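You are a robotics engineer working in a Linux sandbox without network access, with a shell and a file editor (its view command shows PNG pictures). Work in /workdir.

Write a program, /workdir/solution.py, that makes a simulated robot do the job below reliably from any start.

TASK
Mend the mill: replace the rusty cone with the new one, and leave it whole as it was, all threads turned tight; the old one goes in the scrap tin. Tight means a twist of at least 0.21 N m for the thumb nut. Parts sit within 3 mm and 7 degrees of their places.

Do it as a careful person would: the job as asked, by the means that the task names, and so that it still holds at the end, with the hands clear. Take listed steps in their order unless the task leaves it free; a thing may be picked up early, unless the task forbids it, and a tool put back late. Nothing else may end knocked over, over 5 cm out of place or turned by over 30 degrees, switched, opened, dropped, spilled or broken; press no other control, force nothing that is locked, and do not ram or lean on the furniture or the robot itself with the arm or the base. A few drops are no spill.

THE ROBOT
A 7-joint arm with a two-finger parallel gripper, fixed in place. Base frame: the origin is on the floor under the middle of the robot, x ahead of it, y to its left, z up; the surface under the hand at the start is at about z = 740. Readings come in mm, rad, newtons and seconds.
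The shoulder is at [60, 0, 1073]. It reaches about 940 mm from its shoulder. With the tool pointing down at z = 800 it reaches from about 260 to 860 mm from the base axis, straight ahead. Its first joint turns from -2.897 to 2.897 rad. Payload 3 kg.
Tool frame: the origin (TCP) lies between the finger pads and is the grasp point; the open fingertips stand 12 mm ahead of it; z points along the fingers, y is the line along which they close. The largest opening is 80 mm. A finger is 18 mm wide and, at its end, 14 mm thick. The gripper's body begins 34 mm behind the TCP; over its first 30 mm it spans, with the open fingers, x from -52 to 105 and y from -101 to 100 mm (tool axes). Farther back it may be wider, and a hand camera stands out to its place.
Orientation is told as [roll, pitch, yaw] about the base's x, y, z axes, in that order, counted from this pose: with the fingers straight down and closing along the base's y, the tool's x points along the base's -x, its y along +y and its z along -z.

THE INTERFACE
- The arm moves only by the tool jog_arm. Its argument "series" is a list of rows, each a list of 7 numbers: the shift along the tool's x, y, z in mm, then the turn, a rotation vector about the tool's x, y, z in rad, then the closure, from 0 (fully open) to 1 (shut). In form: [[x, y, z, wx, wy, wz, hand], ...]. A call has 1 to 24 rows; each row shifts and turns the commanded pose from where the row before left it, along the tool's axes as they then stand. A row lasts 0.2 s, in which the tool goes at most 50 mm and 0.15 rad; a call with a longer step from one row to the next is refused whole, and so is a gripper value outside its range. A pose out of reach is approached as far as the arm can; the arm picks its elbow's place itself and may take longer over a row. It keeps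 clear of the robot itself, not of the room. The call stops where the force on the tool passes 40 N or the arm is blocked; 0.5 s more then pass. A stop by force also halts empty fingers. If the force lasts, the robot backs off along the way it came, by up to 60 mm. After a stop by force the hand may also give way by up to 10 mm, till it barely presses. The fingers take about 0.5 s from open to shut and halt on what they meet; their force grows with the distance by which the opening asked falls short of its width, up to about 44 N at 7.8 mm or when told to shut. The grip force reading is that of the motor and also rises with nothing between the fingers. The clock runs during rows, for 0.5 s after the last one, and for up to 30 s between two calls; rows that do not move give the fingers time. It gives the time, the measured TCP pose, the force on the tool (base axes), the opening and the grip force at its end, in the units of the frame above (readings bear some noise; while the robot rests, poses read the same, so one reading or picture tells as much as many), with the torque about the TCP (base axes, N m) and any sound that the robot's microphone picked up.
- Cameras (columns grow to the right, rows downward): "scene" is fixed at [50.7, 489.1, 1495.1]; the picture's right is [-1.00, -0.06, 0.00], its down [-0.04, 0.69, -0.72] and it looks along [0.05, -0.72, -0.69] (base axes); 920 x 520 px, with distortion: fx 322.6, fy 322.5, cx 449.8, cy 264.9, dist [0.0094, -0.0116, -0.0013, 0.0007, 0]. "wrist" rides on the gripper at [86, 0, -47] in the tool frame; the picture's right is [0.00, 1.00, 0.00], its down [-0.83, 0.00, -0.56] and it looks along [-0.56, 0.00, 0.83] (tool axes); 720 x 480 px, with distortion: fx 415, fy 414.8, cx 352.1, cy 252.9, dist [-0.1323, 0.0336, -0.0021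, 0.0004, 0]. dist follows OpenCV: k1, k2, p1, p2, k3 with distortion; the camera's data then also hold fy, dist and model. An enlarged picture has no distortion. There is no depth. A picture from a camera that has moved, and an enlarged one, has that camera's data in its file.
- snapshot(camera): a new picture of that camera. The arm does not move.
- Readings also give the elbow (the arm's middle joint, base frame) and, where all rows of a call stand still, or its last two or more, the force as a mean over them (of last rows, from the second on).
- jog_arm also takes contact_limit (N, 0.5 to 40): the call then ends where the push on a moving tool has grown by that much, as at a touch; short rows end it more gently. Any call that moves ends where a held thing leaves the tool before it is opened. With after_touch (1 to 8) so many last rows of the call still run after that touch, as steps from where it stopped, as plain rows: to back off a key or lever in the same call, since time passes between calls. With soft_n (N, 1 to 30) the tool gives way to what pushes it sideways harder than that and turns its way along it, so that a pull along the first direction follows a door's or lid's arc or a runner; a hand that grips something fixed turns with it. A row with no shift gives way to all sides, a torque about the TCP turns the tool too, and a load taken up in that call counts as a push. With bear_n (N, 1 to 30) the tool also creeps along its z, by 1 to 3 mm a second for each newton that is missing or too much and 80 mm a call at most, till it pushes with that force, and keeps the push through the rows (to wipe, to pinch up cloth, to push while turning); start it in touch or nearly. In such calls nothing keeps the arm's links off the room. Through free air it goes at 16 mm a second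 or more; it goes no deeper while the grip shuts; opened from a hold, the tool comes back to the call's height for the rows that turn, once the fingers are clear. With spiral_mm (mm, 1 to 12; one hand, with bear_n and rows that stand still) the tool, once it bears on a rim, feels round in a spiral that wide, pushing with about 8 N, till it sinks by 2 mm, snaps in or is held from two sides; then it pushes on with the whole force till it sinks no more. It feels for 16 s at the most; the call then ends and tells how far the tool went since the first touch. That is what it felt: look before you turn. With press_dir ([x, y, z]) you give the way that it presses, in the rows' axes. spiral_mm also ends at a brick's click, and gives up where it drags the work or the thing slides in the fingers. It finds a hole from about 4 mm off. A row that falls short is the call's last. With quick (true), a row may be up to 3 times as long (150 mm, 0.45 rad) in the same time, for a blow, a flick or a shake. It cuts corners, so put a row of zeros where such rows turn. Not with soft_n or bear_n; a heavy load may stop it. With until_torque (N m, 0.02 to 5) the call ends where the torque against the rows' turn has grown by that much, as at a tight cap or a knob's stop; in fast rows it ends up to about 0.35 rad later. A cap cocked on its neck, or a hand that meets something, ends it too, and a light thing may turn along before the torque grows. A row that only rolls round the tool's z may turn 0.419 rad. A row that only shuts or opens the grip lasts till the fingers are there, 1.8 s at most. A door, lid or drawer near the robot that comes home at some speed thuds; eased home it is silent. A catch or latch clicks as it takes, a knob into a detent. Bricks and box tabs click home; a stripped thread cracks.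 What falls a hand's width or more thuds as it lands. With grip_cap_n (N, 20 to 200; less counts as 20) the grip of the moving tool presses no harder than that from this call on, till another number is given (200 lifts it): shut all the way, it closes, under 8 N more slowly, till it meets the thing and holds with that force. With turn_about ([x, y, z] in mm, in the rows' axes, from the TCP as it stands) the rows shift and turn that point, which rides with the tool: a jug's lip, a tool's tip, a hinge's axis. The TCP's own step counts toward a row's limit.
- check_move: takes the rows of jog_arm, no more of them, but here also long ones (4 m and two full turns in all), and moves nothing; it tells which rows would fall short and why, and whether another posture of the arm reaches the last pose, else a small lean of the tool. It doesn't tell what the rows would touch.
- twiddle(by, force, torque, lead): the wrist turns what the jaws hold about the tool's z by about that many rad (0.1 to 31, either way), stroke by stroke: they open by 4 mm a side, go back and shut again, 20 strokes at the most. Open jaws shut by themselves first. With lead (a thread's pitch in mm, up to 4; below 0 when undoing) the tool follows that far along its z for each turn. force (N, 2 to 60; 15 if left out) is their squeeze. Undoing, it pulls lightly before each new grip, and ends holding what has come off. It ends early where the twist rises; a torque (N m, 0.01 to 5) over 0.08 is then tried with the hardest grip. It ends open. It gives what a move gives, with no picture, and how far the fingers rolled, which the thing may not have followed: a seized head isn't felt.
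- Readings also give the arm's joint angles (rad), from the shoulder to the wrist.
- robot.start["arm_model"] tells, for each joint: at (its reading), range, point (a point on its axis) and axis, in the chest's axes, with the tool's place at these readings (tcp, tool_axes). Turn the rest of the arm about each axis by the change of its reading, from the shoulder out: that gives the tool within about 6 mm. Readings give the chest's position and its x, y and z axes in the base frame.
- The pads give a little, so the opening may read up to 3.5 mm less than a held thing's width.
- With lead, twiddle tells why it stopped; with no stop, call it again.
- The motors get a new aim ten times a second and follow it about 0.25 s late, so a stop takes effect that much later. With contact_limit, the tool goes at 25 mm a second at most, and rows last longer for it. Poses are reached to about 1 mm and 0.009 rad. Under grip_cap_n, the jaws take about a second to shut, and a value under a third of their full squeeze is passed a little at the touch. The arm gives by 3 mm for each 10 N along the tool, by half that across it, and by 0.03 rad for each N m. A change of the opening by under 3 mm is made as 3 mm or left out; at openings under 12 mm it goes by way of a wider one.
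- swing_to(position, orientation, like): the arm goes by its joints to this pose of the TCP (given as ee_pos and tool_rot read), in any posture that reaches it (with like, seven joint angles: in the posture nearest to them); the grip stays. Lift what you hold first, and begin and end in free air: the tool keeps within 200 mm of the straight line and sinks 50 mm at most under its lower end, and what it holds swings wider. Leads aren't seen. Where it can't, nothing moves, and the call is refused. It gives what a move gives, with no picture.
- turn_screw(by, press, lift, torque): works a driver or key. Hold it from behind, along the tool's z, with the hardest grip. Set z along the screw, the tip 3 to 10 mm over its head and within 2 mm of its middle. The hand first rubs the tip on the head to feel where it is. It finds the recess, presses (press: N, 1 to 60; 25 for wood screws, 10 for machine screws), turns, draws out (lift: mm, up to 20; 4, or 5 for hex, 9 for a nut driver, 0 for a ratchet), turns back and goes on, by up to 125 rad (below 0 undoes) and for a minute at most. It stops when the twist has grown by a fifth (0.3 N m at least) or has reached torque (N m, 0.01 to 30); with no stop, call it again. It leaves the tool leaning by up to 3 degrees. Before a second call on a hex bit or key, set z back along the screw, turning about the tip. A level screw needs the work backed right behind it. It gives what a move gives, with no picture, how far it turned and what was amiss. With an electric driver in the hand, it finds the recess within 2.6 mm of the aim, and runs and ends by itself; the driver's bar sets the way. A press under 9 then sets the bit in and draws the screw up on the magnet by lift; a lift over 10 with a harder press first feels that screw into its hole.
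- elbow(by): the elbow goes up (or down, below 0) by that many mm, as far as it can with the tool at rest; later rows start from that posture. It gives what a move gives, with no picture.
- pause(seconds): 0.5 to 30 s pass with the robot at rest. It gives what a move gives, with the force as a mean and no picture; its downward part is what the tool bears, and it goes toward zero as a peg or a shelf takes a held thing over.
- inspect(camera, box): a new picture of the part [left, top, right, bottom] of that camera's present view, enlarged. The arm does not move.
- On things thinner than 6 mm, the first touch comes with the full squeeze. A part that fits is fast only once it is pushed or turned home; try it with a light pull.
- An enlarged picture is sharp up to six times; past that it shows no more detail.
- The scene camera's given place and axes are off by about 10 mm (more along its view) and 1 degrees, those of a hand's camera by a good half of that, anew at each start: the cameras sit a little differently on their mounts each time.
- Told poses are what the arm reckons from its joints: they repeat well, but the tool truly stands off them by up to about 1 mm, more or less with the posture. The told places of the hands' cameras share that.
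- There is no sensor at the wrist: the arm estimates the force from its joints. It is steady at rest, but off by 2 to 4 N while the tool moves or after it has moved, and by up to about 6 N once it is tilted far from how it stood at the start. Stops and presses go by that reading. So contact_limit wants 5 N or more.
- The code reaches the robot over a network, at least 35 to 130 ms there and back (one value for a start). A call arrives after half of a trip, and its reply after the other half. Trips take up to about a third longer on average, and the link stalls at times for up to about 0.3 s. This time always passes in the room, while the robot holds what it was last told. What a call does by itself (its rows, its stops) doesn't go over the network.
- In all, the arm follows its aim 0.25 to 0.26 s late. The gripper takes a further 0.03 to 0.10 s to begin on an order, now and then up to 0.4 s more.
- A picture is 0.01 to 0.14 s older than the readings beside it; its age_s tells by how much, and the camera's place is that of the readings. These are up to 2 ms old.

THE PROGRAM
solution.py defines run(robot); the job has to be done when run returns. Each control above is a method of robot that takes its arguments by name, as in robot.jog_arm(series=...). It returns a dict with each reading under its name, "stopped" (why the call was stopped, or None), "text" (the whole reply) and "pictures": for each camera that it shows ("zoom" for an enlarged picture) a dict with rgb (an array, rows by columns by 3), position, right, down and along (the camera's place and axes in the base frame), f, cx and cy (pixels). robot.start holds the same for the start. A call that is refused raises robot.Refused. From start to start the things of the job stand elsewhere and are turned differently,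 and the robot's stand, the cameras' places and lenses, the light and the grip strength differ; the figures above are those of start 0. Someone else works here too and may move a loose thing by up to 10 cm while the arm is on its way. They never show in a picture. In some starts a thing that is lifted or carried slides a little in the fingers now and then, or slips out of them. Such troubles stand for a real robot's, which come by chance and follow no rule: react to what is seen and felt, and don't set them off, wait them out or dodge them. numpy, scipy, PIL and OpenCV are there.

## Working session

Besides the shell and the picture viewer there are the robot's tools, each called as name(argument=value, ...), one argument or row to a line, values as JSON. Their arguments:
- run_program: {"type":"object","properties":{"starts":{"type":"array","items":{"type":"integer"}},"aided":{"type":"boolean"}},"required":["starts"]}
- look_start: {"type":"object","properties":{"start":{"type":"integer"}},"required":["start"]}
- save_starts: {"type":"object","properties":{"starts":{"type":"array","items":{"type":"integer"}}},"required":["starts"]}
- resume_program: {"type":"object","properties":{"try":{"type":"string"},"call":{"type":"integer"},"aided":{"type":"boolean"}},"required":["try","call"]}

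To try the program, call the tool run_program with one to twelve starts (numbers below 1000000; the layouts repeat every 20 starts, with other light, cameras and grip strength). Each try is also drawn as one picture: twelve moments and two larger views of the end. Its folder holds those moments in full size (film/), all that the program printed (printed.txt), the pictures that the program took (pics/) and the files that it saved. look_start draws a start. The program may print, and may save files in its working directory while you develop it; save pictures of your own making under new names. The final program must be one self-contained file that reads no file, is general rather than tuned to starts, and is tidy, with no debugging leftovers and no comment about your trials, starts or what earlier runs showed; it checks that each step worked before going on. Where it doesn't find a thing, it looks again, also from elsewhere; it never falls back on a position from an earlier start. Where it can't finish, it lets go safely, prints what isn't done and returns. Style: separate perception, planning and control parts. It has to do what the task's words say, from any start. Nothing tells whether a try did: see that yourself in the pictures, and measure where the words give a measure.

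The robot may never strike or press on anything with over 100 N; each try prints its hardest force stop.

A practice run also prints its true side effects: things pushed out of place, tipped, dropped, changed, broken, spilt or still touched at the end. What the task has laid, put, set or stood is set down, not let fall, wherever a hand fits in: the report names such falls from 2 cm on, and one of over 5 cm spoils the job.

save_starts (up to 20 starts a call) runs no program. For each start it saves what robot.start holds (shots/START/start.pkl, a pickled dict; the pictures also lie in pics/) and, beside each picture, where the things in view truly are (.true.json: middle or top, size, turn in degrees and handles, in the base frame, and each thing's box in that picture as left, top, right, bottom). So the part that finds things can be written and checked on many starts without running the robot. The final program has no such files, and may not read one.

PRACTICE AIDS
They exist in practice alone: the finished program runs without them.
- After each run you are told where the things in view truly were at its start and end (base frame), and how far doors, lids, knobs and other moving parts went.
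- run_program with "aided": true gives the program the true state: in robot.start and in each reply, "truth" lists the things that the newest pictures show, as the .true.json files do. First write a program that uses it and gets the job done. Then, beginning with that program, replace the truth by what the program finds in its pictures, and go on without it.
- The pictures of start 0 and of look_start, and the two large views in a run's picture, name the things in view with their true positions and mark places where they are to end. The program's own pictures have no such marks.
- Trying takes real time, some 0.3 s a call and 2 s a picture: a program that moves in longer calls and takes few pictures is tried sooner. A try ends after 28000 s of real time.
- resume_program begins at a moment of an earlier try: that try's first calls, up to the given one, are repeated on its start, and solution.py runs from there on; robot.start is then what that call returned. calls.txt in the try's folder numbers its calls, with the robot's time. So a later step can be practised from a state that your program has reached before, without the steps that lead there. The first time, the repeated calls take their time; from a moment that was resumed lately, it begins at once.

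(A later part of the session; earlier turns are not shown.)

```bash
cd /workdir; sed -n 1,360p src/4_job.py
```

```text
# ======================================================================================
# Control
# ======================================================================================

TABLE = 740.0
PITCH, THREAD = 1.25, 7.5      # the pitch and the length of the nut's thread
SNUG, TIGHT = 0.08, 0.35       # the twists to which the nut is turned, in N m; 0.21 is asked
SQUEEZE = 30.0
LOOKOUT = np.array([430, 150, TABLE + 360, 0, 0, 0])


class Mishap(Exception):
    """A step went wrong in a way that another try may mend."""


class NoWay(Mishap):
    """A move can't be made, and wasn't begun."""


class DeadEnd(Exception):
    """The job can't be finished."""


class Arm:
    """Moves in terms of stances. `aim` is the commanded stance, `stance` the measured one."""

    def __init__(self, robot):
        self.robot = robot
        self.aim = stance_at(robot.start["ee_pos"], 0, 0)
        self.note(robot.start)
        self.aim = self.stance
        self.closure = float(np.clip(1 - self.width / 80, 0, 1))

    def note(self, reply):
        turn = Rotation.from_euler("xyz", reply["tool_rot"]).as_rotvec()
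        self.tool = frame(reply["ee_pos"], turn) @ POINTING_DOWN
        self.joints, self.elbow = reply["joint angles"], reply["elbow"]
        self.stance = stance_of(self.tool)
        winding = self.aim[3] if abs(self.stance[4]) > 0.1 else heading(self.stance[:3] - SHOULDER) - self.joints[6]
        self.stance[3] = winding + wrap(self.stance[3] - winding)
        self.width, self.squeeze = reply["width"], reply["gripper_force"]
        self.stopped = reply["stopped"] or ""
        if self.stopped:
            self.aim = self.stance
        return reply

    def rows(self, stances):
        poses = [tool_pose(stance) for stance in (self.aim, *stances)]
        steps = [np.linalg.inv(a) @ b for a, b in zip(poses, poses[1:])]
        return [[*map(float, step[:3, 3]), *map(float, Rotation.from_matrix(step[:3, :3]).as_rotvec()), self.closure]
                for step in steps]

    def can_follow(self, corners):
        stances = np.vstack([between(a, b, 150, 0.5) for a, b in zip([self.aim, *corners], corners)])
        return "would fall short" not in self.robot.check_move(series=self.rows(stances)[:24])

    def move(self, goal, step=30.0, **options):
        """Go straight toward a stance; returns why the arm was stopped on the way, if it was."""
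        rows = self.rows([*between(self.aim, goal, step, 0.13), goal])
        self.aim = goal
        for first in range(0, len(rows), 24):
            self.note(self.robot.jog_arm(series=rows[first:first + 24], **options))
            if self.stopped:
                break
        return self.stopped

    def go(self, goal, step=30.0, **options):
        """Get to a stance, making up for what the arm falls short by."""
        for _ in range(2):
            if self.move(goal, step, **options):
                raise Mishap(f"the arm was {self.stopped}")
            error = self.stance - goal
            if np.linalg.norm(error[:3]) < 3 and np.abs(error[3:]).max() < 0.03:
                return
            self.aim = self.stance
        raise Mishap("the arm fell short of its aim")

    def ease(self, goal, limit=9.0):
        """Get to a stance slowly, stopping at any touch; the second leg makes up for the first one's lag."""
        way = np.linalg.norm((goal - self.aim)[:3])
        if way > 14:
            self.go(goal + (self.aim - goal) * 7 / way, 5.0, contact_limit=limit)
        self.aim = self.stance
        self.go(goal, 3.0, contact_limit=limit)

    def feel(self, goal, limit=6.0):
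        """Creep toward a stance; True if something was touched on the way."""
        return bool(self.move(goal, 1.3, contact_limit=limit))

    def lift_elbow(self):
        """Keep the elbow over the arm, where it is clear of the furniture."""
        sag = posture(self.stance)[2][2] - self.elbow[2]
        if sag > 25:
            self.note(self.robot.elbow(by=float(sag)))

    def unwind(self):
        """Take up the plain posture, with the upper arm not rolled, at the same pose of the tool."""
        plain = [heading(self.stance - [*SHOULDER, 0, 0, 0]), -0.5, 0.0, self.joints[3], 0.0, *self.joints[5:]]
        turn = Rotation.from_matrix((self.tool @ POINTING_DOWN)[:3, :3]).as_euler("xyz")
        self.note(self.robot.swing_to(position=self.tool[:3, 3].tolist(), orientation=turn.tolist(), like=plain))
        self.aim = self.stance

    def hand(self, opening, cap=200.0):
        self.closure = float(np.clip(1 - opening / 80, 0, 1))
        self.note(self.robot.jog_arm(series=[[0, 0, 0, 0, 0, 0, self.closure]] * 2, grip_cap_n=cap))

    def holds(self, width):
        return self.closure == 1 and self.squeeze > 5 and -5 < self.width - width < 3

    def twiddle(self, turn, torque, force=20.0):
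        """Turn what lies between the jaws along the nut's thread; returns how far the fingers rolled."""
        lead = float(np.copysign(PITCH, turn))
        reply = self.note(self.robot.twiddle(by=turn, lead=lead, force=force, torque=torque))
        self.aim = self.stance
        self.closure = 1.0 if self.squeeze > 5 else float(np.clip(1 - self.width / 80, 0, 1))
        return abs(reply["fingers rolled"])

    def bear_down(self, stances, **options):
        """Pass through some stances while pressing lightly down."""
        down = [float(v) for v in -self.tool[2, :3]]
        self.note(self.robot.jog_arm(series=self.rows(stances), bear_n=8, press_dir=down, **options))
        self.aim = self.stance

    def wait(self, seconds):
        self.note(self.robot.pause(seconds=seconds))

    def picture(self):
        return self.robot.snapshot(camera="wrist")["pictures"]["wrist"]


class Job:
    """The steps of the job, each checked by sight or by feel."""

    def __init__(self, robot):
        self.arm = Arm(robot)
        self.mount = np.eye(4)
        self.scene = self.planner = None
        self.references = []       # the survey's stances and pictures
        self.home = set(STACK)     # parts that are known to be on their seats
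        self.load = None           # what the hand holds
        self.tight = True          # whether the nut is tight

    # ---- looking and getting about

    def points(self):
        """Points on the hand and on what it holds, in the tool's frame."""
        hand = hand_points(self.arm.width)
        return np.vstack([hand, self.load.body]) if self.load else hand

    def picture(self, margin=6):
        fingers = [apply(self.arm.tool, finger(side, round(self.arm.width))) for side in (-1, 1)]
        return View(self.arm.picture(), self.mount).without(*fingers, margin=margin)

    def look(self):
        """A picture of the table, which is also added to the map."""
        view = self.picture()
        if self.load:
            self.check_hold()
            view = view.without(apply(self.arm.tool, self.load.body), margin=14)
        self.scene.add_to_map(view)
        return view

    def check_hold(self):
        if not self.arm.holds(self.load.width):
            raise Mishap(f"the {self.load.part.name} has left the fingers")

    @contextmanager
    def attempt(self, stance):
        """Have the planner shun a stance if what is tried there goes wrong."""
        try:
            yield
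        except Mishap:
            self.planner.failed.append(stance)
            raise

    def travel(self, goal):
        corners = self.planner.route(self.arm.aim, goal, self.points(), laden=self.load is not None)
        with self.attempt(goal):
            if corners is None or not self.arm.can_follow(corners):
                raise NoWay("the arm has no way there")
            for corner in corners:
                if np.abs((corner - self.arm.aim) * [1, 1, 1, 100, 100, 100]).max() > 1:
                    self.arm.go(corner)
                    self.arm.lift_elbow()

    def reach(self, stance, opening):
        """Bring the hand, opened so far, down to a stance from above."""
        self.arm.hand(opening)
        self.travel(self.planner.hover(stance, self.points()))
        with self.attempt(stance):
            self.arm.ease(stance)

    def face(self, target, distance, wish=None):
        """Bring the camera to where it has a free view of a point."""
        stance = self.planner.vantage(target, distance, self.arm.aim, self.points(), wish)
        if stance is None:
            raise NoWay("there is no place to look from")
        self.travel(stance)

    def withdraw(self):
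        """Rise straight up till the hand and what it holds are free."""
        self.arm.go(self.planner.hover(self.arm.aim, self.points()), 5.0, contact_limit=14.0)

    def survey(self):
        """Find the mill, calibrate the camera on it, and map the table with the tin and the new cone."""
        for aside in (0, -250, 230, -480):
            self.arm.move(raised(self.arm.aim, max(0, TABLE + 330 - self.arm.aim[2])))
            self.arm.move(LOOKOUT + [0, aside, 0, 0, 0, 0])
            first = self.picture(30)
            spots = around(self.arm.aim[:2] + [190, 0], 520, 6)
            found = search(first, mill_with(STACK), np.column_stack([spots, np.full(len(spots), TABLE)]), 6)
            if found and self.study(first, found[0]):
                return
        raise DeadEnd("the mill was not found")

    def study(self, first, mill):
        """Look round a likely mill and at the table in front of it; False if it isn't the mill."""
        self.scene = Scene(mill)
        self.planner = Planner(self.scene)
        self.scene.add_to_map(first)
        ahead = heading(mill[:3, 3] - SHOULDER)
        middle = mill[:3, 3] + 80 * UP
        stances, views = [self.arm.aim], []
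        for target, distance, turn, lean in (
                (mill[:3, 3] + (-220, 170, 0), 450, 0, 0), (mill[:3, 3] + (-220, -170, 0), 450, 0, 0),
                (middle, 350, -1.4, 0), (middle, 300, -1.57, LEAN), (middle, 350, 0, 0),
                (middle, 350, 1.4, 0), (middle, 300, 1.57, LEAN), (middle, 300, 2.5, LEAN)):
            with suppress(Mishap):
                self.face(target, distance, stance_at(target, ahead + turn, lean))
                stances.append(self.arm.aim)
                views.append(self.picture(30))
        close = views[2:]
        if len(close) < 4:
            return False
        mill = calibrate(close, mill)
        if np.median([support(view, mill_with(STACK).solids, mill)[0] for view in close]) < 0.5:
            self.mount[:] = np.eye(4)
            return False
        self.scene = scene = Scene(mill)
        self.planner = Planner(scene)
        for view in (first, *views):
            scene.add_to_map(view)
        scene.clear_map_under(MILL)
        crank = scene.recognise(close, CRANK, scene.spot_of(CRANK)) or self.examine(CRANK, scene.spot_of(CRANK))
        if not crank:
            raise DeadEnd("the crank was not found")
        scene.put(CRANK, crank.pose)
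        scene.crank_turn += scene.crank_error()
        for thing in (TIN, NEW_CONE):
            scene.locate([first, *views], thing)
            if thing not in scene.poses:
                self.find(thing)
            scene.clear_map_under(thing)
        scene.covered.append(scene.middle(NEW_CONE))
        self.references = [(stance, scene.without_parts(view)) for stance, view in zip(stances, [first, *views])]
        return True

    def examine(self, thing, spot):
        """Look at a spot from several sides; returns the sighting of the thing there, or None."""
        views = []
        for turn, lean in ((-1.3, LEAN), (-0.7, 0), (1.0, 0), (2.6, 0)):
            with suppress(NoWay):
                wish = stance_at(spot, heading(spot - SHOULDER) + turn, lean)
                self.face(spot, 220 if isinstance(thing, Part) else 320, wish)
                views.append(self.look())
        return self.scene.recognise(views, thing, spot) if len(views) > 1 else None

    def suspects(self, thing, last):
        """Go about and yield spots where a missing thing may be, beginning near its last place.

        They are right under that place, where the table has changed since the survey, where such a
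        change could be hidden, or else where something looks like the thing."""
        scene = self.scene
        hiding = scene.hiding_places(thing, last)[:7] if isinstance(thing, Part) else []

        def distance(reference):
            view = reference[1]
            return np.linalg.norm(view.pixels(np.array([*last[:2], scene.table])) - view.centre)

        yield from (spot for spot in hiding if np.hypot(*(spot - last)[:2]) < 60)
        for stance, before in sorted(self.references, key=distance):
            with suppress(NoWay):
                self.travel(stance)
                yield from scene.changes(self.look(), before, thing)[:2]
        yield from hiding
        if thing in (TIN, NEW_CONE):
            spots = scene.poses[MILL][:3, 3] + grid((-250, 50), (-400, -130, 130, 400), (0,))
            for spot in sorted(spots, key=lambda spot: np.linalg.norm(spot - last)):
                with suppress(NoWay):
                    self.face(spot, 380, stance_at(spot, heading(spot - SHOULDER) - 1.4, LEAN))
                    yield from map(thing.middle, scene.sight(self.look(), thing, spot, 230)[:1])

    def find(self, thing):
        """Look hard for a thing: where it was last seen, and then all over the table till it shows plainly."""
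        scene = self.scene
        last, tried, found = self.arm.stance[:3], [], None
        if thing in scene.poses:
            last = scene.spot_of(thing)
            tried, found = [last], self.examine(thing, last)
            if thing in self.home and not (found and found.plain):
                return
            if isinstance(thing, Part) and not found:
                del scene.poses[thing]
        suspects = self.suspects(thing, last)
        while not (found and found.plain) and (spot := next(suspects, None)) is not None:
            if all(np.linalg.norm(spot - other) > 20 for other in tried):
                tried.append(spot)
                found = likeliest([found, self.examine(thing, spot)])
        if not found:
            raise DeadEnd(f"the {thing.name} was not found")
        scene.put(thing, found.pose)

    def check(self, thing, view):
        """Bring a thing's pose up to date, finding it anew if need be; True if it was as expected."""
        as_expected = self.scene.confirm(view, thing)
        if not as_expected:
            self.find(thing)
        return as_expected

    def inspect(self, part, wish=None):
        """Take a close look at a part, and at the mill or the tin if that holds it.

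        The height of a part on the shaft shows only from the side; one that is known to be home isn't doubted."""
        scene = self.scene
        at_mill = scene.is_on_shaft(scene.poses[part])
        holder = MILL if at_mill else TIN if scene.place_of(part) == IN_TIN else None
        trusted = part in self.home and part is not CRANK
        if at_mill and not trusted:
            wish = (self.arm.aim if wish is None else wish) * [1, 1, 1, 1, 0, 0]
        self.face(scene.middle(part), 230 if holder else 190, wish)
        view = self.look()
        if holder:
            self.check(holder, view)
        if not trusted:
            self.check(part, view)

    # ---- taking a part

    def plan_taking(self, part, goal):
        """The (stance, opening, load) for taking a part, if possible so that it can go straight to its goal."""
        cost, plan = np.inf, None
        if goal == SEATED and self.scene.stands(part):
            cost, plan = self.planner.taking(part, True, self.arm.aim)
        if cost > DETOUR:
            other_cost, other = self.planner.taking(part, False, self.arm.aim)
            if other_cost + DETOUR < cost:
                return other
        return plan

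    def take(self, part, goal, doubt):
        """Take a part after a fresh look, a hard one if there is doubt, unless it is at its goal."""
        scene = self.scene
        if part not in scene.poses or (doubt and not scene.is_on_shaft(scene.poses[part])):
            self.find(part)
        else:
            plan = self.plan_taking(part, goal)
            self.inspect(part, plan and plan[0])
        if scene.is_at(part, goal):
            return
        if plan := self.plan_taking(part, goal):
```

```bash
cd /workdir; sed -n 361,700p src/4_job.py
```

```text
            self.grasp(*plan)
        else:
            self.drag_out(part)

    def grasp(self, stance, opening, load):
        """Close on a part and lift it clear."""
        scene, arm, part = self.scene, self.arm, load.part
        self.home.discard(part)
        self.reach(stance, opening)
        off = np.linalg.inv(arm.tool) @ tool_pose(stance)
        load.grip = frame((0, -off[1, 3], 0)) @ off @ load.grip
        with self.attempt(stance):
            if part is NUT and scene.is_on_shaft(scene.poses[part]):
                self.unscrew(stance)
            else:
                arm.hand(0, SQUEEZE)
            if not arm.holds(load.width):
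                raise Mishap(f"the fingers missed the {part.name}")
        del scene.poses[part]
        self.load = load
        if stance[5]:
            self.roll_back(stance)
        self.withdraw()

    def roll_back(self, stance):
        """Lift a part that was taken with a rolled hand till the hand has room to stand straight."""
        clear = np.array([*stance[:2], self.scene.table + DEEPEST + 2, *stance[3:]])
        self.arm.go(clear, 3.0, contact_limit=14.0)
        straight = clear * [1, 1, 1, 1, 1, 0]
        self.arm.go(straight, contact_limit=14.0)
        self.load.grip = np.linalg.inv(tool_pose(stance * [1, 1, 1, 1, 1, 0])) @ tool_pose(stance) @ self.load.grip

    def drag_out(self, part):
        """Drag a part that the fingers can't get round into the open, and see where it has ended."""
        arm = self.arm
        plan = None if self.scene.is_on_shaft(self.scene.poses[part]) else self.planner.dragging(part, arm.aim)
        if plan is None:
            raise Mishap(f"the hand has no room to take the {part.name}")
        start, end = plan
        self.reach(raised(start, 9), 0)
        if arm.feel(raised(start, -9)):
            arm.bear_down([arm.aim] * 3 + list(between(arm.aim, arm.aim + end - start, 5.0, 1.0)))
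            self.scene.poses[part] = frame((*(arm.stance - start)[:2], 0)) @ self.scene.poses[part]
        self.withdraw()
        arm.hand(80)
        self.find(part)

    def unscrew(self, stance):
        """Turn the nut off its thread; ends holding it."""
        arm = self.arm
        top = self.scene.table + NUT.seat + NUT.hold[1] + THREAD + 1
        turned, self.tight = 0.0, False
        for _ in range(6):
            turned += arm.twiddle(-31, 0.6)
            if arm.holds(NUT.hold[2]):
                arm.hand(0, SQUEEZE)
                return
            at_end = turned > 2 * np.pi * THREAD / PITCH or arm.stopped
            arm.hand(NUT.hold[2] + 12)
            centred = np.array([*stance[:2], min(arm.stance[2], top), arm.stance[3], 0, 0])
            arm.ease(centred)
            for _ in range(3 if at_end else 0):
                arm.hand(0, SQUEEZE)
                if not arm.feel(raised(centred, 10), 7.0):
                    return
                arm.hand(NUT.hold[2] + 12)
                arm.ease(centred)
        raise Mishap("the thumb nut does not come off")

    # ---- putting a part down

    def lower(self, stance):
        """Lower the held part till it touches at about this stance; returns how much higher that was."""
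        self.arm.move(raised(stance, 9), 5.0, contact_limit=8.0)
        self.check_hold()
        self.arm.feel(raised(stance, -6))
        self.check_hold()
        return self.arm.stance[2] - stance[2]

    def release(self, pose):
        """Let go of the held part, which is to come to rest at this pose."""
        self.scene.poses[self.load.part], self.load = pose, None
        self.open_and_rise()

    def open_and_rise(self):
        self.arm.hand(min(self.arm.width + 14, 80))
        self.withdraw()

    def set_down(self, place, regrip=False):
        """Set the held part down on the table or in the tin, and see where it has come to rest."""
        scene, load, part = self.scene, self.load, self.load.part

        def plan():
            stance = self.planner.putting(load, place, self.arm.aim, regrip)
            if stance is None:
                raise Mishap(f"there is no room to put the {part.name} {place}")
            return stance

        if place == IN_TIN:
            for _ in range(3):
                self.face(scene.middle(TIN), 260, plan())
                if self.check(TIN, self.look()):
                    break
        stance = plan()
        self.travel(self.planner.hover(stance, self.points()))
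        stance[2] += scene.levels(stance[None])[0] - min(load.depth(tool_pose(stance)))
        with self.attempt(stance):
            before, load.sag = load.sag, self.lower(stance)
            if load.sag > before + SHORT_DROP:
                raise Mishap(f"the {part.name} touches down too early")
        pose = self.arm.tool @ load.grip
        middle = part.middle(pose)
        if load.for_mill:
            spot = np.array([*middle[:2], scene.levels(middle[None])[0]])
            self.release(part.resting(0.0, heading(pose[:, 0]), spot))
            self.inspect(part)
        else:
            self.release(pose)
            self.find(part)

    def plan_seating(self):
        stance = self.planner.seating(self.load, self.arm.aim)
        if stance is None:
            raise Mishap(f"the {self.load.part.name} can't be seated in this grip")
        return stance

    def seat(self):
        """Put the held part on the shaft and see that it is home."""
        part = self.load.part
        stance = self.start_on_shaft()
        if part is NUT:
            self.screw_on(stance)
        else:
            self.slide_on(stance)
        self.inspect(part)

    def start_on_shaft(self):
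        """Get the held part's bore over the shaft's tip; returns the stance in which it would be home."""
        arm, part = self.arm, self.load.part
        for _ in range(3):
            self.face(self.scene.middle(MILL), 270, self.plan_seating())
            if self.check(MILL, self.look()):
                break
        stance = self.plan_seating()
        meeting = raised(stance, SHAFT_TOP - part.seat - part.entry)
        self.travel(self.planner.hover(stance, self.points()))
        arm.ease(raised(meeting, 9))
        entered = raised(meeting, -4.5 if part is NUT else -7)
        if arm.feel(entered):
            self.work_in(entered)
        return np.array([*arm.aim[:2], *stance[2:]])

    def slide_on(self, stance):
        """Lead the held part down the shaft to its seat and let go of it."""
        scene, arm, part = self.scene, self.arm, self.load.part
        if stance[2] < scene.table + DEEPEST:
            clear = np.array([*stance[:2], scene.table + DEEPEST + 2, *stance[3:]])
            if arm.move(clear, 5.0, contact_limit=8.0):
                self.work_in(clear)
            stance = np.array([*arm.aim[:2], *stance[2:5], DODGE])
            arm.move(np.array([*arm.aim[:5], DODGE]), contact_limit=14.0)
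            self.lower(stance)
        elif self.lower(stance) > 7:
            self.work_in(stance, play=SHORT_DROP)
        if arm.stance[2] < stance[2] - 4:
            raise Mishap(f"the {part.name} has not met its seat")
        if part is WORM or abs(arm.stance[2] - stance[2]) < 3:
            self.home.add(part)    # the worm's foot can't be seen, but the lid seats only if the worm is home
        self.release(standing(*scene.seat(part)[:3, 3], heading((arm.tool @ self.load.grip)[:, 0])))

    def work_in(self, stance, play=3.5):
        """Work a part that has caught on an edge down to this stance, or to within `play` of it.

        A part that has slid down in the fingers is home before the hand is."""
        arm, start = self.arm, self.arm.aim
        self.check_hold()
        arm.bear_down([start] * 3, spiral_mm=5)
        if arm.stance[2] > start[2] - 2:
            arm.bear_down([*between(arm.aim, raised(start, arm.aim[2] - start[2]), 1.5, 0.01)])
        if arm.stance[2] > stance[2] + 3.5:
            arm.feel(raised(arm.aim, stance[2] - 2 - arm.aim[2]))
        if arm.stance[2] > stance[2] + play:
            raise Mishap(f"the {self.load.part.name} does not go down the shaft")

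    def screw_on(self, stance):
        """Set the held nut on its thread and run it down till it is snug."""
        self.arm.feel(raised(stance, 1.5))
        self.check_hold()
        self.load, self.scene.poses[NUT] = None, frame(THREAD * UP) @ self.scene.seat(NUT)
        self.turn_nut(SNUG, force=20.0)

    def turn_nut(self, torque, force):
        """Turn the nut, which lies between the jaws, down its thread till the twist has grown to this."""
        arm, seat = self.arm, self.scene.seat(NUT)
        height = seat[2, 3] + NUT.hold[1]
        for _ in range(5):
            arm.hand(NUT.hold[2] + 12)
            arm.ease(np.array([*seat[:2, 3], np.clip(arm.stance[2], height, height + THREAD - 1), arm.stance[3], 0, 0]))
            arm.twiddle(31, torque, force)
            if arm.width < NUT.hold[2] - 5:
                raise Mishap("the fingers missed the thumb nut")
            if "torque asked" in arm.stopped:
                self.scene.poses[NUT] = seat
                self.open_and_rise()
                return
        raise Mishap("the thumb nut does not get tight")

    def straighten_crank(self):
        """Close the jaws on the crank's knob where it belongs, as the nut drags the crank round."""
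        stance = self.planner.straightening(self.arm.aim)
        if stance is None:
            return
        try:
            self.reach(stance, 64)
            self.arm.hand(0, 20.0)
            self.open_and_rise()
        except Mishap as mishap:
            self.recover(mishap)

    def tighten(self):
        """Give the snug nut its full twist."""
        self.inspect(NUT)
        plan = self.plan_taking(NUT, SEATED) if self.scene.is_at(NUT, SEATED) else None
        if plan is None:
            raise Mishap("the thumb nut can't be tightened")
        self.reach(*plan[:2])
        self.turn_nut(TIGHT, force=60.0)
        self.tight = True

    # ---- the job

    def recover(self, mishap):
        """Get the hand free after a mishap."""
        print(f"Mishap: {mishap}.")
        self.free_hand()

    def free_hand(self):
        """Note whether the load is lost, open empty fingers, and rise. A load that stays may have slid."""
        arm, load = self.arm, self.load
        arm.wait(1.5)
        arm.aim = arm.stance
        if load and not arm.holds(load.width):
            if self.scene.is_on_shaft(arm.tool @ load.grip):
                self.scene.poses[load.part] = self.scene.seat(load.part)
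            self.load = None
        if self.load:
            load.for_mill = False
        elif arm.closure == 1:
            arm.hand(min(arm.width + 14, 80))
        least = np.clip(self.scene.table + 280 - arm.aim[2], 0, 25)
        arm.move(self.planner.hover(arm.aim, self.points(), least), 5.0, contact_limit=14.0)

    def untwist(self):
        """Unwind the arm, high over the table's near side, if its upper arm has rolled round."""
        if abs(self.arm.joints[2]) > 1.6:
            self.travel(LOOKOUT)
            with suppress(self.arm.robot.Refused):
                self.arm.unwind()

    def bring(self, part, goal):
        """Get a part onto the table, into the tin or onto its seat, by way of the table if need be."""
        doubt = False
        for _ in range(14):
            try:
                if not self.load:
                    self.untwist()
                    self.take(part, goal, doubt)
                doubt = False
                if self.load and goal == SEATED and self.load.for_mill:
                    self.seat()
                elif self.load:
                    self.set_down(IN_TIN if goal == IN_TIN else ON_TABLE, regrip=goal == SEATED)
                if self.scene.is_at(part, goal):
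                    return
            except Mishap as mishap:
                doubt = True
                self.recover(mishap)
        raise DeadEnd(f"the {part.name} is not {goal}")

    def finish(self):
        """Straighten the crank, tighten the nut and look the work over; True if nothing is amiss."""
        try:
            if not self.tight:
                self.straighten_crank()
                self.tighten()
            self.inspect(OLD_CONE)
            self.inspect(NUT)
            self.find(CRANK)
        except Mishap as mishap:
            self.recover(mishap)
            return False
        return next_step(self.scene) is None

    def mend(self):
        for _ in range(4):
            for _ in range(3 * len(STACK)):
                if step := next_step(self.scene):
                    self.bring(*step)
            if next_step(self.scene) is None and self.finish():
                return
        raise DeadEnd("the finished mill does not pass its check")

    def let_go(self):
        """Leave what the hand holds on the table, or else on whatever lies under it."""
        self.free_hand()
        try:
            if self.load:
                self.set_down(ON_TABLE)
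        except (Mishap, DeadEnd) as mishap:
            self.recover(mishap)
        if self.load:
            self.arm.move(raised(self.arm.aim, self.scene.table - self.arm.aim[2]), 5.0, contact_limit=8.0)
            self.scene.poses[self.load.part], self.load = self.arm.tool @ self.load.grip, None
            self.free_hand()

    def undone(self):
        if self.scene is None:
            return ["everything"]
        goals = ((OLD_CONE, IN_TIN), *((part, SEATED) for part in MENDED))
        amiss = [f"the {part.name} is not {goal}" for part, goal in goals if part not in self.scene.parts(goal)]
        return amiss if self.tight else [*amiss, "the thumb nut is not tight"]


def run(robot):
    job = Job(robot)
    try:
        job.survey()
        job.mend()
        print("The mill is mended and the rusty cone is in the scrap tin.")
    except Exception as trouble:       # whatever has gone wrong, the hand lets go safely
        if job.scene:
            with suppress(robot.Refused):
                job.let_go()
        print(f"Stopped: {trouble}. Not done: {'; '.join(job.undone())}.")
```

```bash
cd /workdir; sed -n 1,300p src/2_see.py
```

```text
# ======================================================================================
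# Perception
# ======================================================================================

def sample(image, pixels):
    """Bilinear values of an image at an array of pixels whose last axis is (column, row)."""
    count = pixels.size // 2
    maps = np.resize(pixels.astype(np.float32), (count // 256 + 1, 256, 2))
    values = cv2.remap(image, maps, None, cv2.INTER_LINEAR).reshape(-1, *image.shape[2:])
    return values[:count].reshape(pixels.shape[:-1] + image.shape[2:])


def against_wood(lab):
    """Hue, saturation and lightness of a picture, relative to those of the table top in it."""
    light, a, b = np.moveaxis(lab, 2, 0)
    hue, saturation = np.degrees(np.arctan2(b, a)), np.hypot(a, b) / (light + 16)
    wood = (hue > 58) & (hue < 92) & (saturation > 0.18) & (light > 25)
    if not wood.any():
        wood = ~wood
    return (wrap(hue - np.median(hue[wood]), 360), saturation / max(np.median(saturation[wood]), 0.1),
            light / max(np.median(light[wood]), 1))


class View:
    """One wrist picture. `mount` leads from the camera's told pose to its true one."""

    def __init__(self, picture, mount):
        self.rgb = picture["rgb"]
        self.mount = mount
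        self.told = frame(picture["position"])
        axes = np.array([picture["right"], picture["down"], picture["along"]]).T
        self.told[:3, :3] = Rotation.from_matrix(axes).as_matrix()
        self.focal = np.array([picture["f"], picture.get("fy", picture["f"])])
        self.centre = np.array([picture["cx"], picture["cy"]])
        self.distortion = np.array(picture.get("dist", [0] * 5), float)
        lab = cv2.cvtColor(self.rgb.astype(np.float32) / 255, cv2.COLOR_RGB2Lab)
        self.lab = cv2.GaussianBlur(lab, (0, 0), 0.8)
        self.colours = against_wood(cv2.GaussianBlur(lab, (0, 0), 1.4))
        self.clear = np.zeros(self.rgb.shape[:2], np.float32)
        self.clear[3:-3, 3:-3] = 1
        self._fields = {}

    @property
    def pose(self):
        return self.told @ self.mount

    def lens(self, points):
        """Pixels of points given in the camera's frame."""
        x, y = np.moveaxis(points[..., :2] / np.maximum(points[..., 2:], 1.0), -1, 0)
        k1, k2, p1, p2, k3 = self.distortion
        r2 = np.minimum(x * x + y * y, 3.0)
        k = 1 + r2 * (k1 + r2 * (k2 + r2 * k3))
        u = x * k + 2 * p1 * x * y + p2 * (r2 + 2 * x * x)
        v = y * k + 2 * p2 * x * y + p1 * (r2 + 2 * y * y)
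        return np.clip(np.stack([u, v], -1) * self.focal + self.centre, -5000, 5000)

    def pixels(self, points):
        return self.lens(apply(np.linalg.inv(self.pose), points))

    def scale(self, point):
        """Pixels to the mm at a point."""
        return self.focal[0] / np.linalg.norm(point - self.pose[:3, 3])

    def without(self, *bodies, margin=3):
        """The same picture, less the parts that these convex clouds of points cover."""
        view = copy(self)
        view.clear, view._fields = self.clear.copy(), {}
        for points in bodies:
            points = apply(np.linalg.inv(self.pose), points)
            pixels = self.lens(points[points[:, 2] > 10])
            if len(pixels):
                hull = cv2.convexHull(pixels.round().astype(np.int32))
                cv2.fillConvexPoly(view.clear, hull, 0)
                cv2.polylines(view.clear, [hull], True, 0, 2 * margin)
        return view

    def tinted(self, tint):
        """1 where hue, saturation and lightness, taken against the table's, lie in these ranges."""
        inside = [(channel > low) & (channel < high) for channel, (low, high) in zip(self.colours, tint)]
        return np.all(inside, 0) * self.clear

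    def edge_field(self, blur):
        """Edge strength (0 to 1) and direction at each pixel, as a vector of twice the angle."""
        if blur not in self._fields:
            gx = cv2.Sobel(self.lab, cv2.CV_32F, 1, 0, scale=1 / 8)
            gy = cv2.Sobel(self.lab, cv2.CV_32F, 0, 1, scale=1 / 8)
            double = np.dstack([(gx * gx - gy * gy).sum(2), 2 * (gx * gy).sum(2)])
            double /= np.linalg.norm(double, axis=2, keepdims=True) + 2.5
            self._fields[blur] = cv2.GaussianBlur(double * self.clear[..., None], (0, 0), blur)
        return self._fields[blur]

    def edge_offsets(self, pixels, normals, reach):
        """Distance along each normal to the best edge within reach, and trust in it."""
        steps = span(-reach - 1, reach + 1, 0.5)
        sideways = normals[:, None, None, ::-1] * [-1, 1] * np.array([-1.3, 0, 1.3])[:, None]
        strips = pixels[:, None, None] + normals[:, None, None] * steps[:, None, None] + sideways
        colours = sample(self.lab, strips).mean(2)
        slope = np.linalg.norm(colours[:, 2:] - colours[:, :-2], axis=2)
        before, middle, after = slope[:, :-2], slope[:, 1:-1], slope[:, 2:]
        strength = middle ** 2 / (middle ** 2 + 6) * ((middle > before) & (middle >= after))
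        best = np.argmax(strength * np.exp(-0.5 * (steps[2:-2] / reach) ** 2), 1)
        a, b, c, trust = (v[np.arange(len(best)), best] for v in (before, middle, after, strength))
        offsets = steps[2:-2][best] + 0.25 * np.clip((c - a) / np.maximum(2 * b - a - c, 1e-6), -1, 1)
        return offsets, trust * (sample(self.clear, pixels) > 0.99)


def image_edges(view, solids, to_camera, spacing=6.0):
    """A body's visible edge points, their pixels and their normals in the picture."""
    eye = np.linalg.inv(to_camera)[:3, 3]
    points, tangents = outline(solids, eye, spacing * np.linalg.norm(eye) / view.focal[0])
    pixels = view.lens(apply(to_camera, points))
    along = view.lens(apply(to_camera, points + 0.1 * tangents)) - pixels
    along /= np.linalg.norm(along, axis=1, keepdims=True) + 1e-9
    return points, pixels, along[:, ::-1] * [1, -1]


def agreement(view, pixels, normals, blur):
    """How well the picture has an edge at each model pixel: 1 is fully, 0 is chance."""
    nx, ny = normals.T
    return (sample(view.edge_field(blur), pixels) * np.stack([nx * nx - ny * ny, 2 * nx * ny], 1)).sum(-1)


def support(view, solids, pose):
    """The share of a body's outline that the picture confirms, and how much outline that is."""
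    _, pixels, normals = image_edges(view, solids, np.linalg.inv(view.pose) @ pose, 3.0)
    visible = sample(view.clear, pixels) > 0.99
    if visible.mean() < 0.25:
        return 0.0, 0
    return agreement(view, pixels[visible], normals[visible], 0.6).mean(), visible.sum()


def match(view, solids, pose, shifts, step):
    """How well a picture's edges suit a pose at each of some shifts, which lie `step` apart."""
    blur = np.clip(round(1.2 * step * view.scale(pose[:3, 3])) / 2, 1, 6)
    points, _, normals = image_edges(view, solids, np.linalg.inv(view.pose) @ pose, 4 + blur)
    pixels = view.pixels(apply(pose, points) + shifts[:, None])
    visible = sample(view.clear, pixels).sum(1)
    return agreement(view, pixels, normals, blur).sum(1) / np.maximum(visible, 0.6 * len(points))


def sweep(view, solids, pose, shifts, step):
    """The best of some shifts of a pose, and its score."""
    scores = match(view, solids, pose, shifts, step)
    return frame(shifts[np.argmax(scores)]) @ pose, scores.max()


def fit_edges(views, solids, to_camera, freedom, reaches=(6, 4, 2, 2)):
    """Parameters x for which the outline at to_camera(x, view) lies on the pictures' edges.

    `freedom` is the spread expected of each parameter about zero."""
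    freedom = np.array(freedom, float)
    x = np.zeros(len(freedom))
    for reach in reaches:
        rows, offsets, trust = [], [], []
        for view in views:
            points, pixels, normals = image_edges(view, solids, to_camera(x, view))
            nudged = [view.lens(apply(to_camera(x + d, view), points)) for d in np.diag(freedom / 100)]
            rows.append(100 * np.stack([((n - pixels) * normals).sum(1) for n in nudged], 1))
            for gathered, new in zip((offsets, trust), view.edge_offsets(pixels, normals, reach)):
                gathered.append(new)
        rows, offsets, trust = np.vstack(rows), np.hstack(offsets), np.hstack(trust)
        step = np.zeros(len(x))
        for scale in reach * np.array([1, 0.6, 0.4, 0.3, 0.25]):
            weighted = rows.T * trust / (1 + ((offsets - rows @ step) / scale) ** 2) ** 2
            step = np.linalg.solve(weighted @ rows + np.eye(len(x)), weighted @ offsets - x / freedom)
        x = x + step * freedom
    return x


SLIDE = ((5, 0, 0, 0, 0, 0), (0, 5, 0, 0, 0, 0))
RISE = ((0, 0, 5, 0, 0, 0),)
SPIN = ((0, 0, 0, 0, 0, 0.1),)
TIP = ((0, 0, 0, 0.2, 0, 0), (0, 0, 0, 0, 0.2, 0))
PROPPED = (0.35, 0.75, 1.15, 2.0, 2.7)


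def refine(views, solids, pose, moves, reaches=(6, 4, 2, 2)):
    """Fit a pose to pictures. `moves` are the ways it may be off, each a shift and a turn."""
    moves = np.array(moves, float)

    def moved(x):
        change = x @ moves
        result = frame(pose[:3, 3] + change[:3], change[3:])
        result[:3, :3] = result[:3, :3] @ pose[:3, :3]
        return result

    return moved(fit_edges(views, solids, lambda x, view: np.linalg.inv(view.pose) @ moved(x),
                           np.ones(len(moves)), reaches))


def marks(view, thing, pose):
    """The share of a thing's outline that a picture confirms at a pose, and the weight of that sighting.

    The weight grows with the confirmed outline and with how well the thing's tint stands out there."""
    share, length = support(view, thing.shape(pose), pose)
    pixels = view.pixels(apply(pose, thing.bulk[::3]))
    hull = cv2.convexHull(pixels.astype(np.float32))[:, 0]
    rim = np.linspace(hull, np.roll(hull, 1, 0), 5).reshape(-1, 2) - hull.mean(0)
    outside = hull.mean(0) + rim * (1.25 + 4 / (np.linalg.norm(rim, axis=1, keepdims=True) + 1e-6))
    tinted = view.tinted(thing.tint)
    within, beside = (sample(tinted, p).sum() / max(sample(view.clear, p).sum(), 1) for p in (pixels, outside))
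    if within < 0.15:
        return 0.0, 0.0
    return share, (share - 0.6 * thing.least) * length * within * (1.2 - beside) ** 2


def evidence(view, thing, pose):
    """How strongly a picture speaks for a thing at a pose; 0 if outline or colour don't fit."""
    share, weight = marks(view, thing, pose)
    return weight if share >= thing.least else 0.0


def settle(view, thing, pose, reaches=(6, 4, 2, 2)):
    """Fit the pose of a thing at rest to a picture."""
    is_round = thing.period == 0 and abs(pose[2, 2]) > 0.99
    return refine([view], thing.shape(pose), pose, SLIDE if is_round else SLIDE + SPIN, reaches)


def promising(view, thing, spots):
    """Those spots over which the picture has the thing's colour and some edges."""
    size = np.ptp(thing.bulk, axis=0)
    middles = spots + UP * min(size) / 2
    pixels = view.pixels(middles)
    seen = sample(view.clear, pixels) > 0.5
    if not seen.any():
        return spots[seen]
    window = (int(1.2 * size[0] * view.scale(middles[seen].mean(0))),) * 2
    edges = cv2.blur(np.linalg.norm(view.edge_field(0.6), axis=2), window)
    tinted = cv2.blur(view.tinted(thing.tint), window)
    return spots[seen & (sample(tinted, pixels) > thing.cover) & (sample(edges, pixels) > 3 / window[0])]


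def guesses(view, thing, spots, step, tilts=None, count=6):
    """Poses at rest over some spots that suit a picture's edges best, a few for each way of resting."""
    spots = promising(view, thing, spots)
    turn = 2 * step / np.ptp(thing.bulk, axis=0).max() * 1.5
    tiles = np.column_stack([(spots[:, :2] - spots[:, :2].min(0, initial=1e6)) // 70, spots[:, 2]])
    for tilt in tilts or thing.tilts:
        coarse = []
        for tile in np.unique(tiles, axis=0):
            near = spots[(tiles == tile).all(1)]
            for yaw in span(0, thing.period or (2 * np.pi if abs(np.sin(tilt)) > 0.1 else 0), turn):
                pose = thing.resting(tilt, yaw, near.mean(0))
                coarse.append(sweep(view, thing.shape(pose), pose, near - near.mean(0), step))
        for pose, _ in sorted(coarse, key=lambda found: -found[1])[:count]:
            yield settle(view, thing, pose)


def loose_guesses(views, part, spots, step):
    """Poses that suit several pictures, for a part that is propped up or lies on something."""
    for view in views:
        for pose in guesses(view, part, spots, step, part.tilts + PROPPED, 1):
            sight = view.pose[:3, 3] - part.middle(pose)
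            lifts = span(-8, 56, 2)[:, None] * sight / sight[2]
            scores = sum(match(each, part.shape(pose), pose, lifts, 3) for each in views)
            yield refine(views, part.shape(pose), frame(lifts[np.argmax(scores)]) @ pose,
                         SLIDE + RISE + SPIN + TIP, (12, 10, 8, 6, 4, 3, 2))


def search(view, thing, spots, step):
    """Poses in which a picture shows a thing upright over some spots, the likeliest first."""
    sightings = [(evidence(view, thing, pose), pose) for pose in guesses(view, thing, spots, step, (0.0,))]
    return [pose for weight, pose in sorted(sightings, key=lambda found: -found[0]) if weight > 0]


def calibrate(views, mill):
    """Fit the camera's mount, which the views share, and the whole mill's pose to views from all sides."""
    mount, solids = views[0].mount, mill_with(STACK).solids
    shifts = []
    for view in views:
        axes = view.pose[:3, :3]
        shifted, _ = sweep(view, solids, mill, grid(span(-36, 36, 3), span(-36, 36, 3)) @ axes[:, :2].T, 3)
        shifts.append((axes[:, :2].T, axes[:, :2].T @ (shifted - mill)[:3, 3]))
    system = np.vstack([np.hstack([axes[:, :2], -np.eye(2)]) for axes, _ in shifts])
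    rough = np.linalg.lstsq(system, np.hstack([shift for _, shift in shifts]), rcond=None)[0]
    mill = frame((*rough[:2], 0)) @ mill
    mount[:] = mount @ frame((*rough[2:], 0))

    def to_camera(x, view):
        return np.linalg.inv(view.pose @ frame(x[:3], x[3:6])) @ mill @ standing(*x[6:])

    x = fit_edges(views, solids, to_camera, (8, 8, 10, 0.015, 0.015, 0.015, 8, 8, 5, 0.05),
                  (14, 12, 10, 8, 6, 4, 3, 2, 2))
    mount[:] = mount @ frame(x[:3], x[3:6])
    return mill @ standing(*x[6:])


CELL = 2.0
SEAT_PLAY, CRANK_PLAY = 2.5, np.radians(5)
PLAIN = 0.35                   # with this share of its outline confirmed, a thing at rest is no look-alike
HANGING = SHAFT_TOP - 15       # the height of a part that has caught on the shaft's tip
WOOD = ((-9, 9), (0.5, 1.4), (0.35, 9))
PLACES = "seated", "on the shaft", "on the box", "in the tin", "on the table"
SEATED, ON_SHAFT, ON_BOX, IN_TIN, ON_TABLE = PLACES


class Sighting(NamedTuple):
    """What several pictures make of a pose."""
    weight: float
    share: float               # of the outline that they confirm
```

```bash
cd /workdir; sed -n 301,600p src/2_see.py
```

```text
    plain: bool                # whether that is enough to rule out a look-alike
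    pose: np.ndarray


def best_of(sightings, least=0.0):
    """The weightiest sighting with over this share of the outline confirmed, or None."""
    good = [each for each in sightings if each and each.weight > 0 and each.share > least]
    return max(good, key=lambda each: each.weight, default=None)


def likeliest(sightings):
    """The most credible of the sightings at different spots, or None."""
    return max(filter(None, sightings), key=lambda each: (each.plain, each.share), default=None)


def is_upright(pose):
    return pose[2, 2] > 0.95


def around(centre, radius, step):
    offsets = grid(span(-radius, radius, step), span(-radius, radius, step))
    return np.asarray(centre)[:2] + offsets[np.hypot(*offsets.T) <= radius]


class Scene:
    """What is known of the table: the poses of the things, and where its top has been seen bare."""

    def __init__(self, mill):
        self.table = mill[2, 3]
        self.poses = {MILL: mill}
        self.crank_turn = 0.0
        for part in STACK:
            self.poses[part] = self.seat(part)
        self.corner = mill[:2, 3] - 640
        axes = [span(start, start + 1280, CELL) for start in self.corner]
        self.cells = grid(*axes, [self.table]).reshape(len(axes[0]), -1, 3)
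        self.bare = np.zeros(self.cells.shape[:2], np.uint8)
        self.covered = []          # spots on which parts stood during the survey

    # ---- where things are

    def body(self, thing):
        return apply(self.poses[thing], thing.bulk)

    def middle(self, thing):
        return thing.middle(self.poses[thing])

    def over(self, thing, half, points):
        """Which points lie over the square of this half width in the middle of a thing."""
        if thing not in self.poses:
            return np.zeros(len(points), bool)
        pose = self.poses[thing]
        return np.abs((points[:, :2] - pose[:2, 3]) @ pose[:2, :2]).max(1) < half

    def levels(self, points):
        """The height of the surface on which something would rest at each point."""
        return (self.table + BOX_TOP * self.over(MILL, BOX_HALF, points)
                + TIN_FLOOR * self.over(TIN, TIN_HALF, points))

    def seat(self, part):
        """The pose that a part is to have on the mill."""
        return self.poses[MILL] @ standing(0, 0, part.seat, self.crank_turn if part is CRANK else 0)

    def crank_error(self):
        return wrap(heading(self.poses[CRANK][:, 0]) - heading(self.seat(CRANK)[:, 0]))

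    def is_on_shaft(self, pose):
        return is_upright(pose) and np.hypot(*(pose - self.poses[MILL])[:2, 3]) < 5

    def is_shaft_spot(self, thing, spot):
        """Whether a part at this spot would be on its seat, or stuck not far over it."""
        return isinstance(thing, Part) and self.is_on_shaft(frame(spot)) and spot[2] < self.table + thing.seat + 70

    def spot_of(self, thing):
        """The point to look at for a thing: its middle, or the shaft where it is on that."""
        middle, pose = self.middle(thing), self.poses[thing]
        return np.array([*pose[:2, 3], middle[2]]) if self.is_on_shaft(pose) else middle

    def place_of(self, part):
        pose, middle = self.poses[part], self.middle(part)[None]
        if self.is_on_shaft(pose):
            askew = part is CRANK and abs(self.crank_error()) > CRANK_PLAY
            return SEATED if abs(pose[2, 3] - self.table - part.seat) < SEAT_PLAY and not askew else ON_SHAFT
        if self.over(MILL, BOX_HALF, middle)[0]:
            return ON_BOX
        return IN_TIN if self.over(TIN, TIN_HALF, middle)[0] else ON_TABLE

    def parts(self, *places):
        return [thing for thing in self.poses if isinstance(thing, Part) and self.place_of(thing) in places]

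    def stands(self, part):
        """Whether a part stands flat on its foot, not propped up and not on another."""
        pose = self.poses[part]
        return pose[2, 2] > 0.999 and abs(pose[2, 3] - self.levels(self.middle(part)[None])[0]) < SEAT_PLAY

    def is_at(self, part, place):
        return part in self.parts(place) and (place != ON_TABLE or self.stands(part))

    def riders(self, thing):
        """The parts that go along when this thing is moved."""
        return self.parts(*{MILL: (SEATED, ON_SHAFT, ON_BOX), TIN: (IN_TIN,)}.get(thing, ()))

    def put(self, thing, pose):
        """Note a new sighting. Pictures can't tell how a round or square thing is turned, so keep that."""
        before = self.poses.get(thing)
        if before is not None and is_upright(pose) and is_upright(before):
            turn = heading(pose[:, 0]) - heading(before[:, 0])
            pose = pose @ frame(turn=(0, 0, (wrap(turn, thing.period) if thing.period else 0) - turn))
            for rider in self.riders(thing):
                self.poses[rider] = pose @ np.linalg.inv(before) @ self.poses[rider]
        self.poses[thing] = pose

    # ---- the map of the table

    def cell(self, points):
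        index = ((points[:, :2] - self.corner) / CELL).round().astype(int)
        return tuple(np.clip(index, 0, len(self.bare) - 1).T)

    def add_to_map(self, view):
        view = view.without(*(self.body(thing) for thing in self.poses))
        wood = cv2.erode(view.tinted(WOOD), np.ones((3, 3)))
        self.bare |= sample(wood, view.pixels(self.cells)) > 0.99

    def tops(self, things):
        """A map of the heights of these things over the table."""
        heights = np.zeros(self.bare.shape, np.float32)
        for thing in things:
            points = self.body(thing)
            np.maximum.at(heights, self.cell(points), points[:, 2] - self.table)
        return cv2.morphologyEx(heights, cv2.MORPH_CLOSE, np.ones((3, 3)))

    def clear_map_under(self, thing):
        self.bare |= cv2.dilate((self.tops([thing]) > 0).astype(np.uint8), disc(7))

    def clutter(self):
        """A map of how high unknown things may be: low near bare table, rising away from it.

        To the robot's sides it rises steeply, as furniture may stand at the table's edge there."""
        bare = cv2.morphologyEx(self.bare, cv2.MORPH_CLOSE, np.ones((3, 3)))
        _, labels, stats, _ = cv2.connectedComponentsWithStats(cv2.erode(bare, disc(6)), connectivity=4)
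        main = labels == 1 + np.argmax([*stats[1:, cv2.CC_STAT_AREA], 0])
        bare &= cv2.dilate(main.astype(np.uint8), disc(12))
        inward = CELL * cv2.distanceTransform(1 - bare, cv2.DIST_L2, 5)
        aside = np.abs(self.cells[..., 1]) > np.maximum(self.cells[..., 0], 380)
        heights = np.clip(1.4 * inward, 28, 270) + aside * np.clip(4 * (inward - 25), 0, 200)
        return np.where(bare, 0, heights).astype(np.float32)

    # ---- finding things in pictures

    def looks(self, thing):
        return mill_with(self.parts(SEATED)) if thing is MILL else thing

    def alone(self, view, thing, spot):
        """A picture less the parts that could hide a thing at a spot, or be mistaken for it."""
        if self.is_shaft_spot(thing, spot):
            others = [part for part in self.parts(SEATED, ON_SHAFT) if part.seat > thing.seat]
        else:
            others = set(self.parts(*PLACES)) - {thing, *self.riders(thing)}
        return view.without(*map(self.body, others))

    def spots(self, thing, centre, radius, step):
        """Points of the surfaces near a centre on which a thing may rest."""
        points = around(centre, radius, step)
        points = points[self.clutter()[self.cell(points)] < 75]
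        levels = self.levels(points) if isinstance(thing, Part) else np.full(len(points), self.table)
        return np.column_stack([points, levels])

    def sight(self, view, thing, centre, radius):
        """Poses in which a picture shows a thing upright near a point, the likeliest first."""
        step = np.clip(np.ptp(thing.bulk, axis=0).max() / 14, 2, 6)
        view = view.without(*(self.body(other) for other in self.poses if other not in (thing, MILL)))
        return search(view, thing, self.spots(thing, centre, radius, step), step)

    def locate(self, views, thing):
        """Note where several pictures agree that a thing stands upright on the table."""
        sightings = [(evidence(view, thing, pose), index, pose) for index, view in enumerate(views)
                     for pose in self.sight(view, thing, self.middle(MILL), 480)]
        best = 0.0
        for weight, index, pose in sightings:
            seconds = {other: second for second, other, near in sightings
                       if other != index and np.linalg.norm((near - pose)[:3, 3]) < 6}
            if seconds and weight + sum(seconds.values()) > best:
                best, self.poses[thing] = weight + sum(seconds.values()), pose

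    def without_parts(self, view):
        return view.without(*map(self.body, self.parts(*PLACES)), margin=7)

    def changes(self, view, before, thing):
        """Points where a thing may lie that an earlier picture from the same place doesn't show."""
        views = self.without_parts(view), before
        pixels = [each.pixels(self.cells) for each in views]
        seen = np.all([sample(each.clear, at) > 0.99 for each, at in zip(views, pixels)], 0)
        now, then = (unshaded(sample(each.lab, at)) for each, at in zip(views, pixels))
        change = np.min([np.linalg.norm(now - np.roll(then, shift, (0, 1)), axis=2)
                         for shift in grid((-1, 0, 1), (-1, 0, 1))], 0)
        changed = cv2.morphologyEx(np.uint8(seen & (change > 7)), cv2.MORPH_CLOSE, disc(6))
        count, labels = cv2.connectedComponents(cv2.morphologyEx(changed, cv2.MORPH_OPEN, disc(3)))
        eye, half = view.pose[:3, 3], np.ptp(thing.bulk, axis=0).min() / 2
        found = []
        for blob in (labels == label for label in range(1, count)):
            ray = self.cells[blob].mean(0) - eye
            low, high = (eye + ray * (1 + (level + half) / ray[2]) for level in (0, BOX_TOP))
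            point = high if self.over(MILL, BOX_HALF, high[None])[0] else low
            if blob.sum() * CELL ** 2 > 120 and self.clutter()[self.cell(point[None])][0] < 75:
                found.append((change[blob].sum(), point))
        return [point for _, point in sorted(found, key=lambda entry: -entry[0])]

    def hiding_places(self, part, last):
        """Spots where a part may lie without showing as a change, from under its last place outward."""
        spots = [np.array([*last[:2], self.levels(last[None])[0] + 10]), *self.covered,
                 np.array([*self.poses[MILL][:2, 3], part.middle(self.seat(part))[2]]),
                 apply(self.poses[MILL], HANGING * UP), *map(self.middle, self.parts(ON_TABLE, ON_BOX, IN_TIN))]
        return sorted(spots, key=lambda spot: np.hypot(*(spot - last)[:2]))

    def shaft_guesses(self, view, part):
        """Poses on the shaft that suit a picture: the crank may point anywhere and sag, the others may be stuck."""
        seat = self.seat(part)
        if part is not CRANK:
            lifts = span(4, min(SHAFT_TOP - part.seat, 36), 1)[:, None] * UP
            return [seat, sweep(view, part.solids, seat, lifts, 1)[0]]
        starts = [seat @ frame(turn=(0, 0, yaw)) @ frame(turn=(0, sag, 0))
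                  for yaw in span(0, 2 * np.pi, 0.07) for sag in (0, 0.12)]
        return [max((sweep(view, CRANK.solids, start, np.zeros((1, 3)), 3) for start in starts),
                    key=lambda found: found[1])[0]]

    def fit(self, view, thing, pose):
        """The pose near this one that suits a picture best."""
        if not isinstance(thing, Part):
            return settle(view, self.looks(thing), pose, (8, 6, 4, 2, 2))
        if not self.is_on_shaft(pose):
            return settle(view, thing, pose)
        if thing is CRANK:
            return refine([view], CRANK.solids, pose, SPIN + ((0, 0, 0, *0.1 * pose[:3, 1]),), (10, 8, 6, 4, 2, 2))
        return refine([view], thing.solids, pose, RISE, (3, 2, 2))

    def verdict(self, views, thing, pose, odds=1.0, plain=PLAIN):
        """The sighting that several pictures give when a pose is fitted to each."""
        fits = [self.fit(view, thing, pose) for view in views]
        shares, weights = np.array([marks(view, self.looks(thing), fit) for view, fit in zip(views, fits)]).T
        middles = np.array([thing.middle(fit) for fit in fits])
        strays = np.linalg.norm(middles - np.median(middles, 0), axis=1)
        weight, share = odds * np.sum(weights * np.exp(-(strays / 3) ** 2)), np.median(shares)
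        return Sighting(weight, share, share > plain, central(thing, fits))

    def recognise(self, views, thing, spot):
        """The sighting of a thing near a spot that pictures from several sides agree on, or None."""
        views = [self.alone(view, thing, spot) for view in views]
        if self.is_shaft_spot(thing, spot):
            home = self.seat(thing)[2, 3] + SEAT_PLAY
            return best_of((self.verdict(views, thing, pose, 1.0 if pose[2, 3] < home else 0.6)
                            for view in views for pose in self.shaft_guesses(view, thing)), 0.9 * thing.least)
        size = np.ptp(thing.bulk, axis=0).max()
        step = np.clip(size / 22, 2, 6)
        spots = self.spots(thing, spot, 20 + size / 3, step)
        resting = best_of((self.verdict(views, thing, pose) for view in views
                           for pose in guesses(view, self.looks(thing), spots, step, count=2)), 0.9 * thing.least)
        if not isinstance(thing, Part) or best_of([resting], 1.7 * thing.least):
            return resting
        spots[:, 2] = np.maximum(spots[:, 2], spot[2] - 45)
        loose = (self.verdict(views, thing, pose, 0.7, 1.6 * thing.least)
                 for pose in loose_guesses(views, thing, spots, step)
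                 if apply(pose, thing.bulk)[:, 2].min() > self.table - 4)
        return best_of([resting, best_of(loose, 1.15 * thing.least)])

    def confirm(self, view, thing):
        """Bring a thing's pose up to date from a close picture; False unless it is about as expected."""
        spot, looks, before = self.spot_of(thing), self.looks(thing), self.poses[thing]
        view = self.alone(view, thing, spot)
        starts = [before]
        if not self.is_shaft_spot(thing, spot):
            shifts = np.pad(around((0, 0), 8, 1.5), ((0, 0), (0, 1)))
            starts.append(sweep(view, looks.shape(before), before, shifts, 1.5)[0])
        pose = max((self.fit(view, thing, start) for start in starts), key=lambda fit: evidence(view, looks, fit))
        if evidence(view, looks, pose) == 0 or abs(pose[2, 3] - before[2, 3]) > SEAT_PLAY:
            return False
        self.put(thing, pose)
        return True


def central(thing, poses):
    """That one of some poses which lies nearest to the others."""
    points = np.array([apply(pose, thing.bulk[::20]) for pose in poses])
    return poses[np.argmin(np.linalg.norm(points[:, None] - points, axis=3).sum((1, 2)))]


def unshaded(lab):
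    """An image of colour and of local contrast, in which soft shadows hardly show."""
    light = lab[..., :1] + 16
    contrast = np.log(light[..., 0]) - cv2.GaussianBlur(np.log(light[..., 0]), (0, 0), 4)
    return np.dstack([70 * lab[..., 1:] / light, 50 * contrast])


def disc(radius):
    size = 2 * int(round(radius / CELL)) + 1
    return cv2.getStructuringElement(cv2.MORPH_ELLIPSE, (size, size))
```

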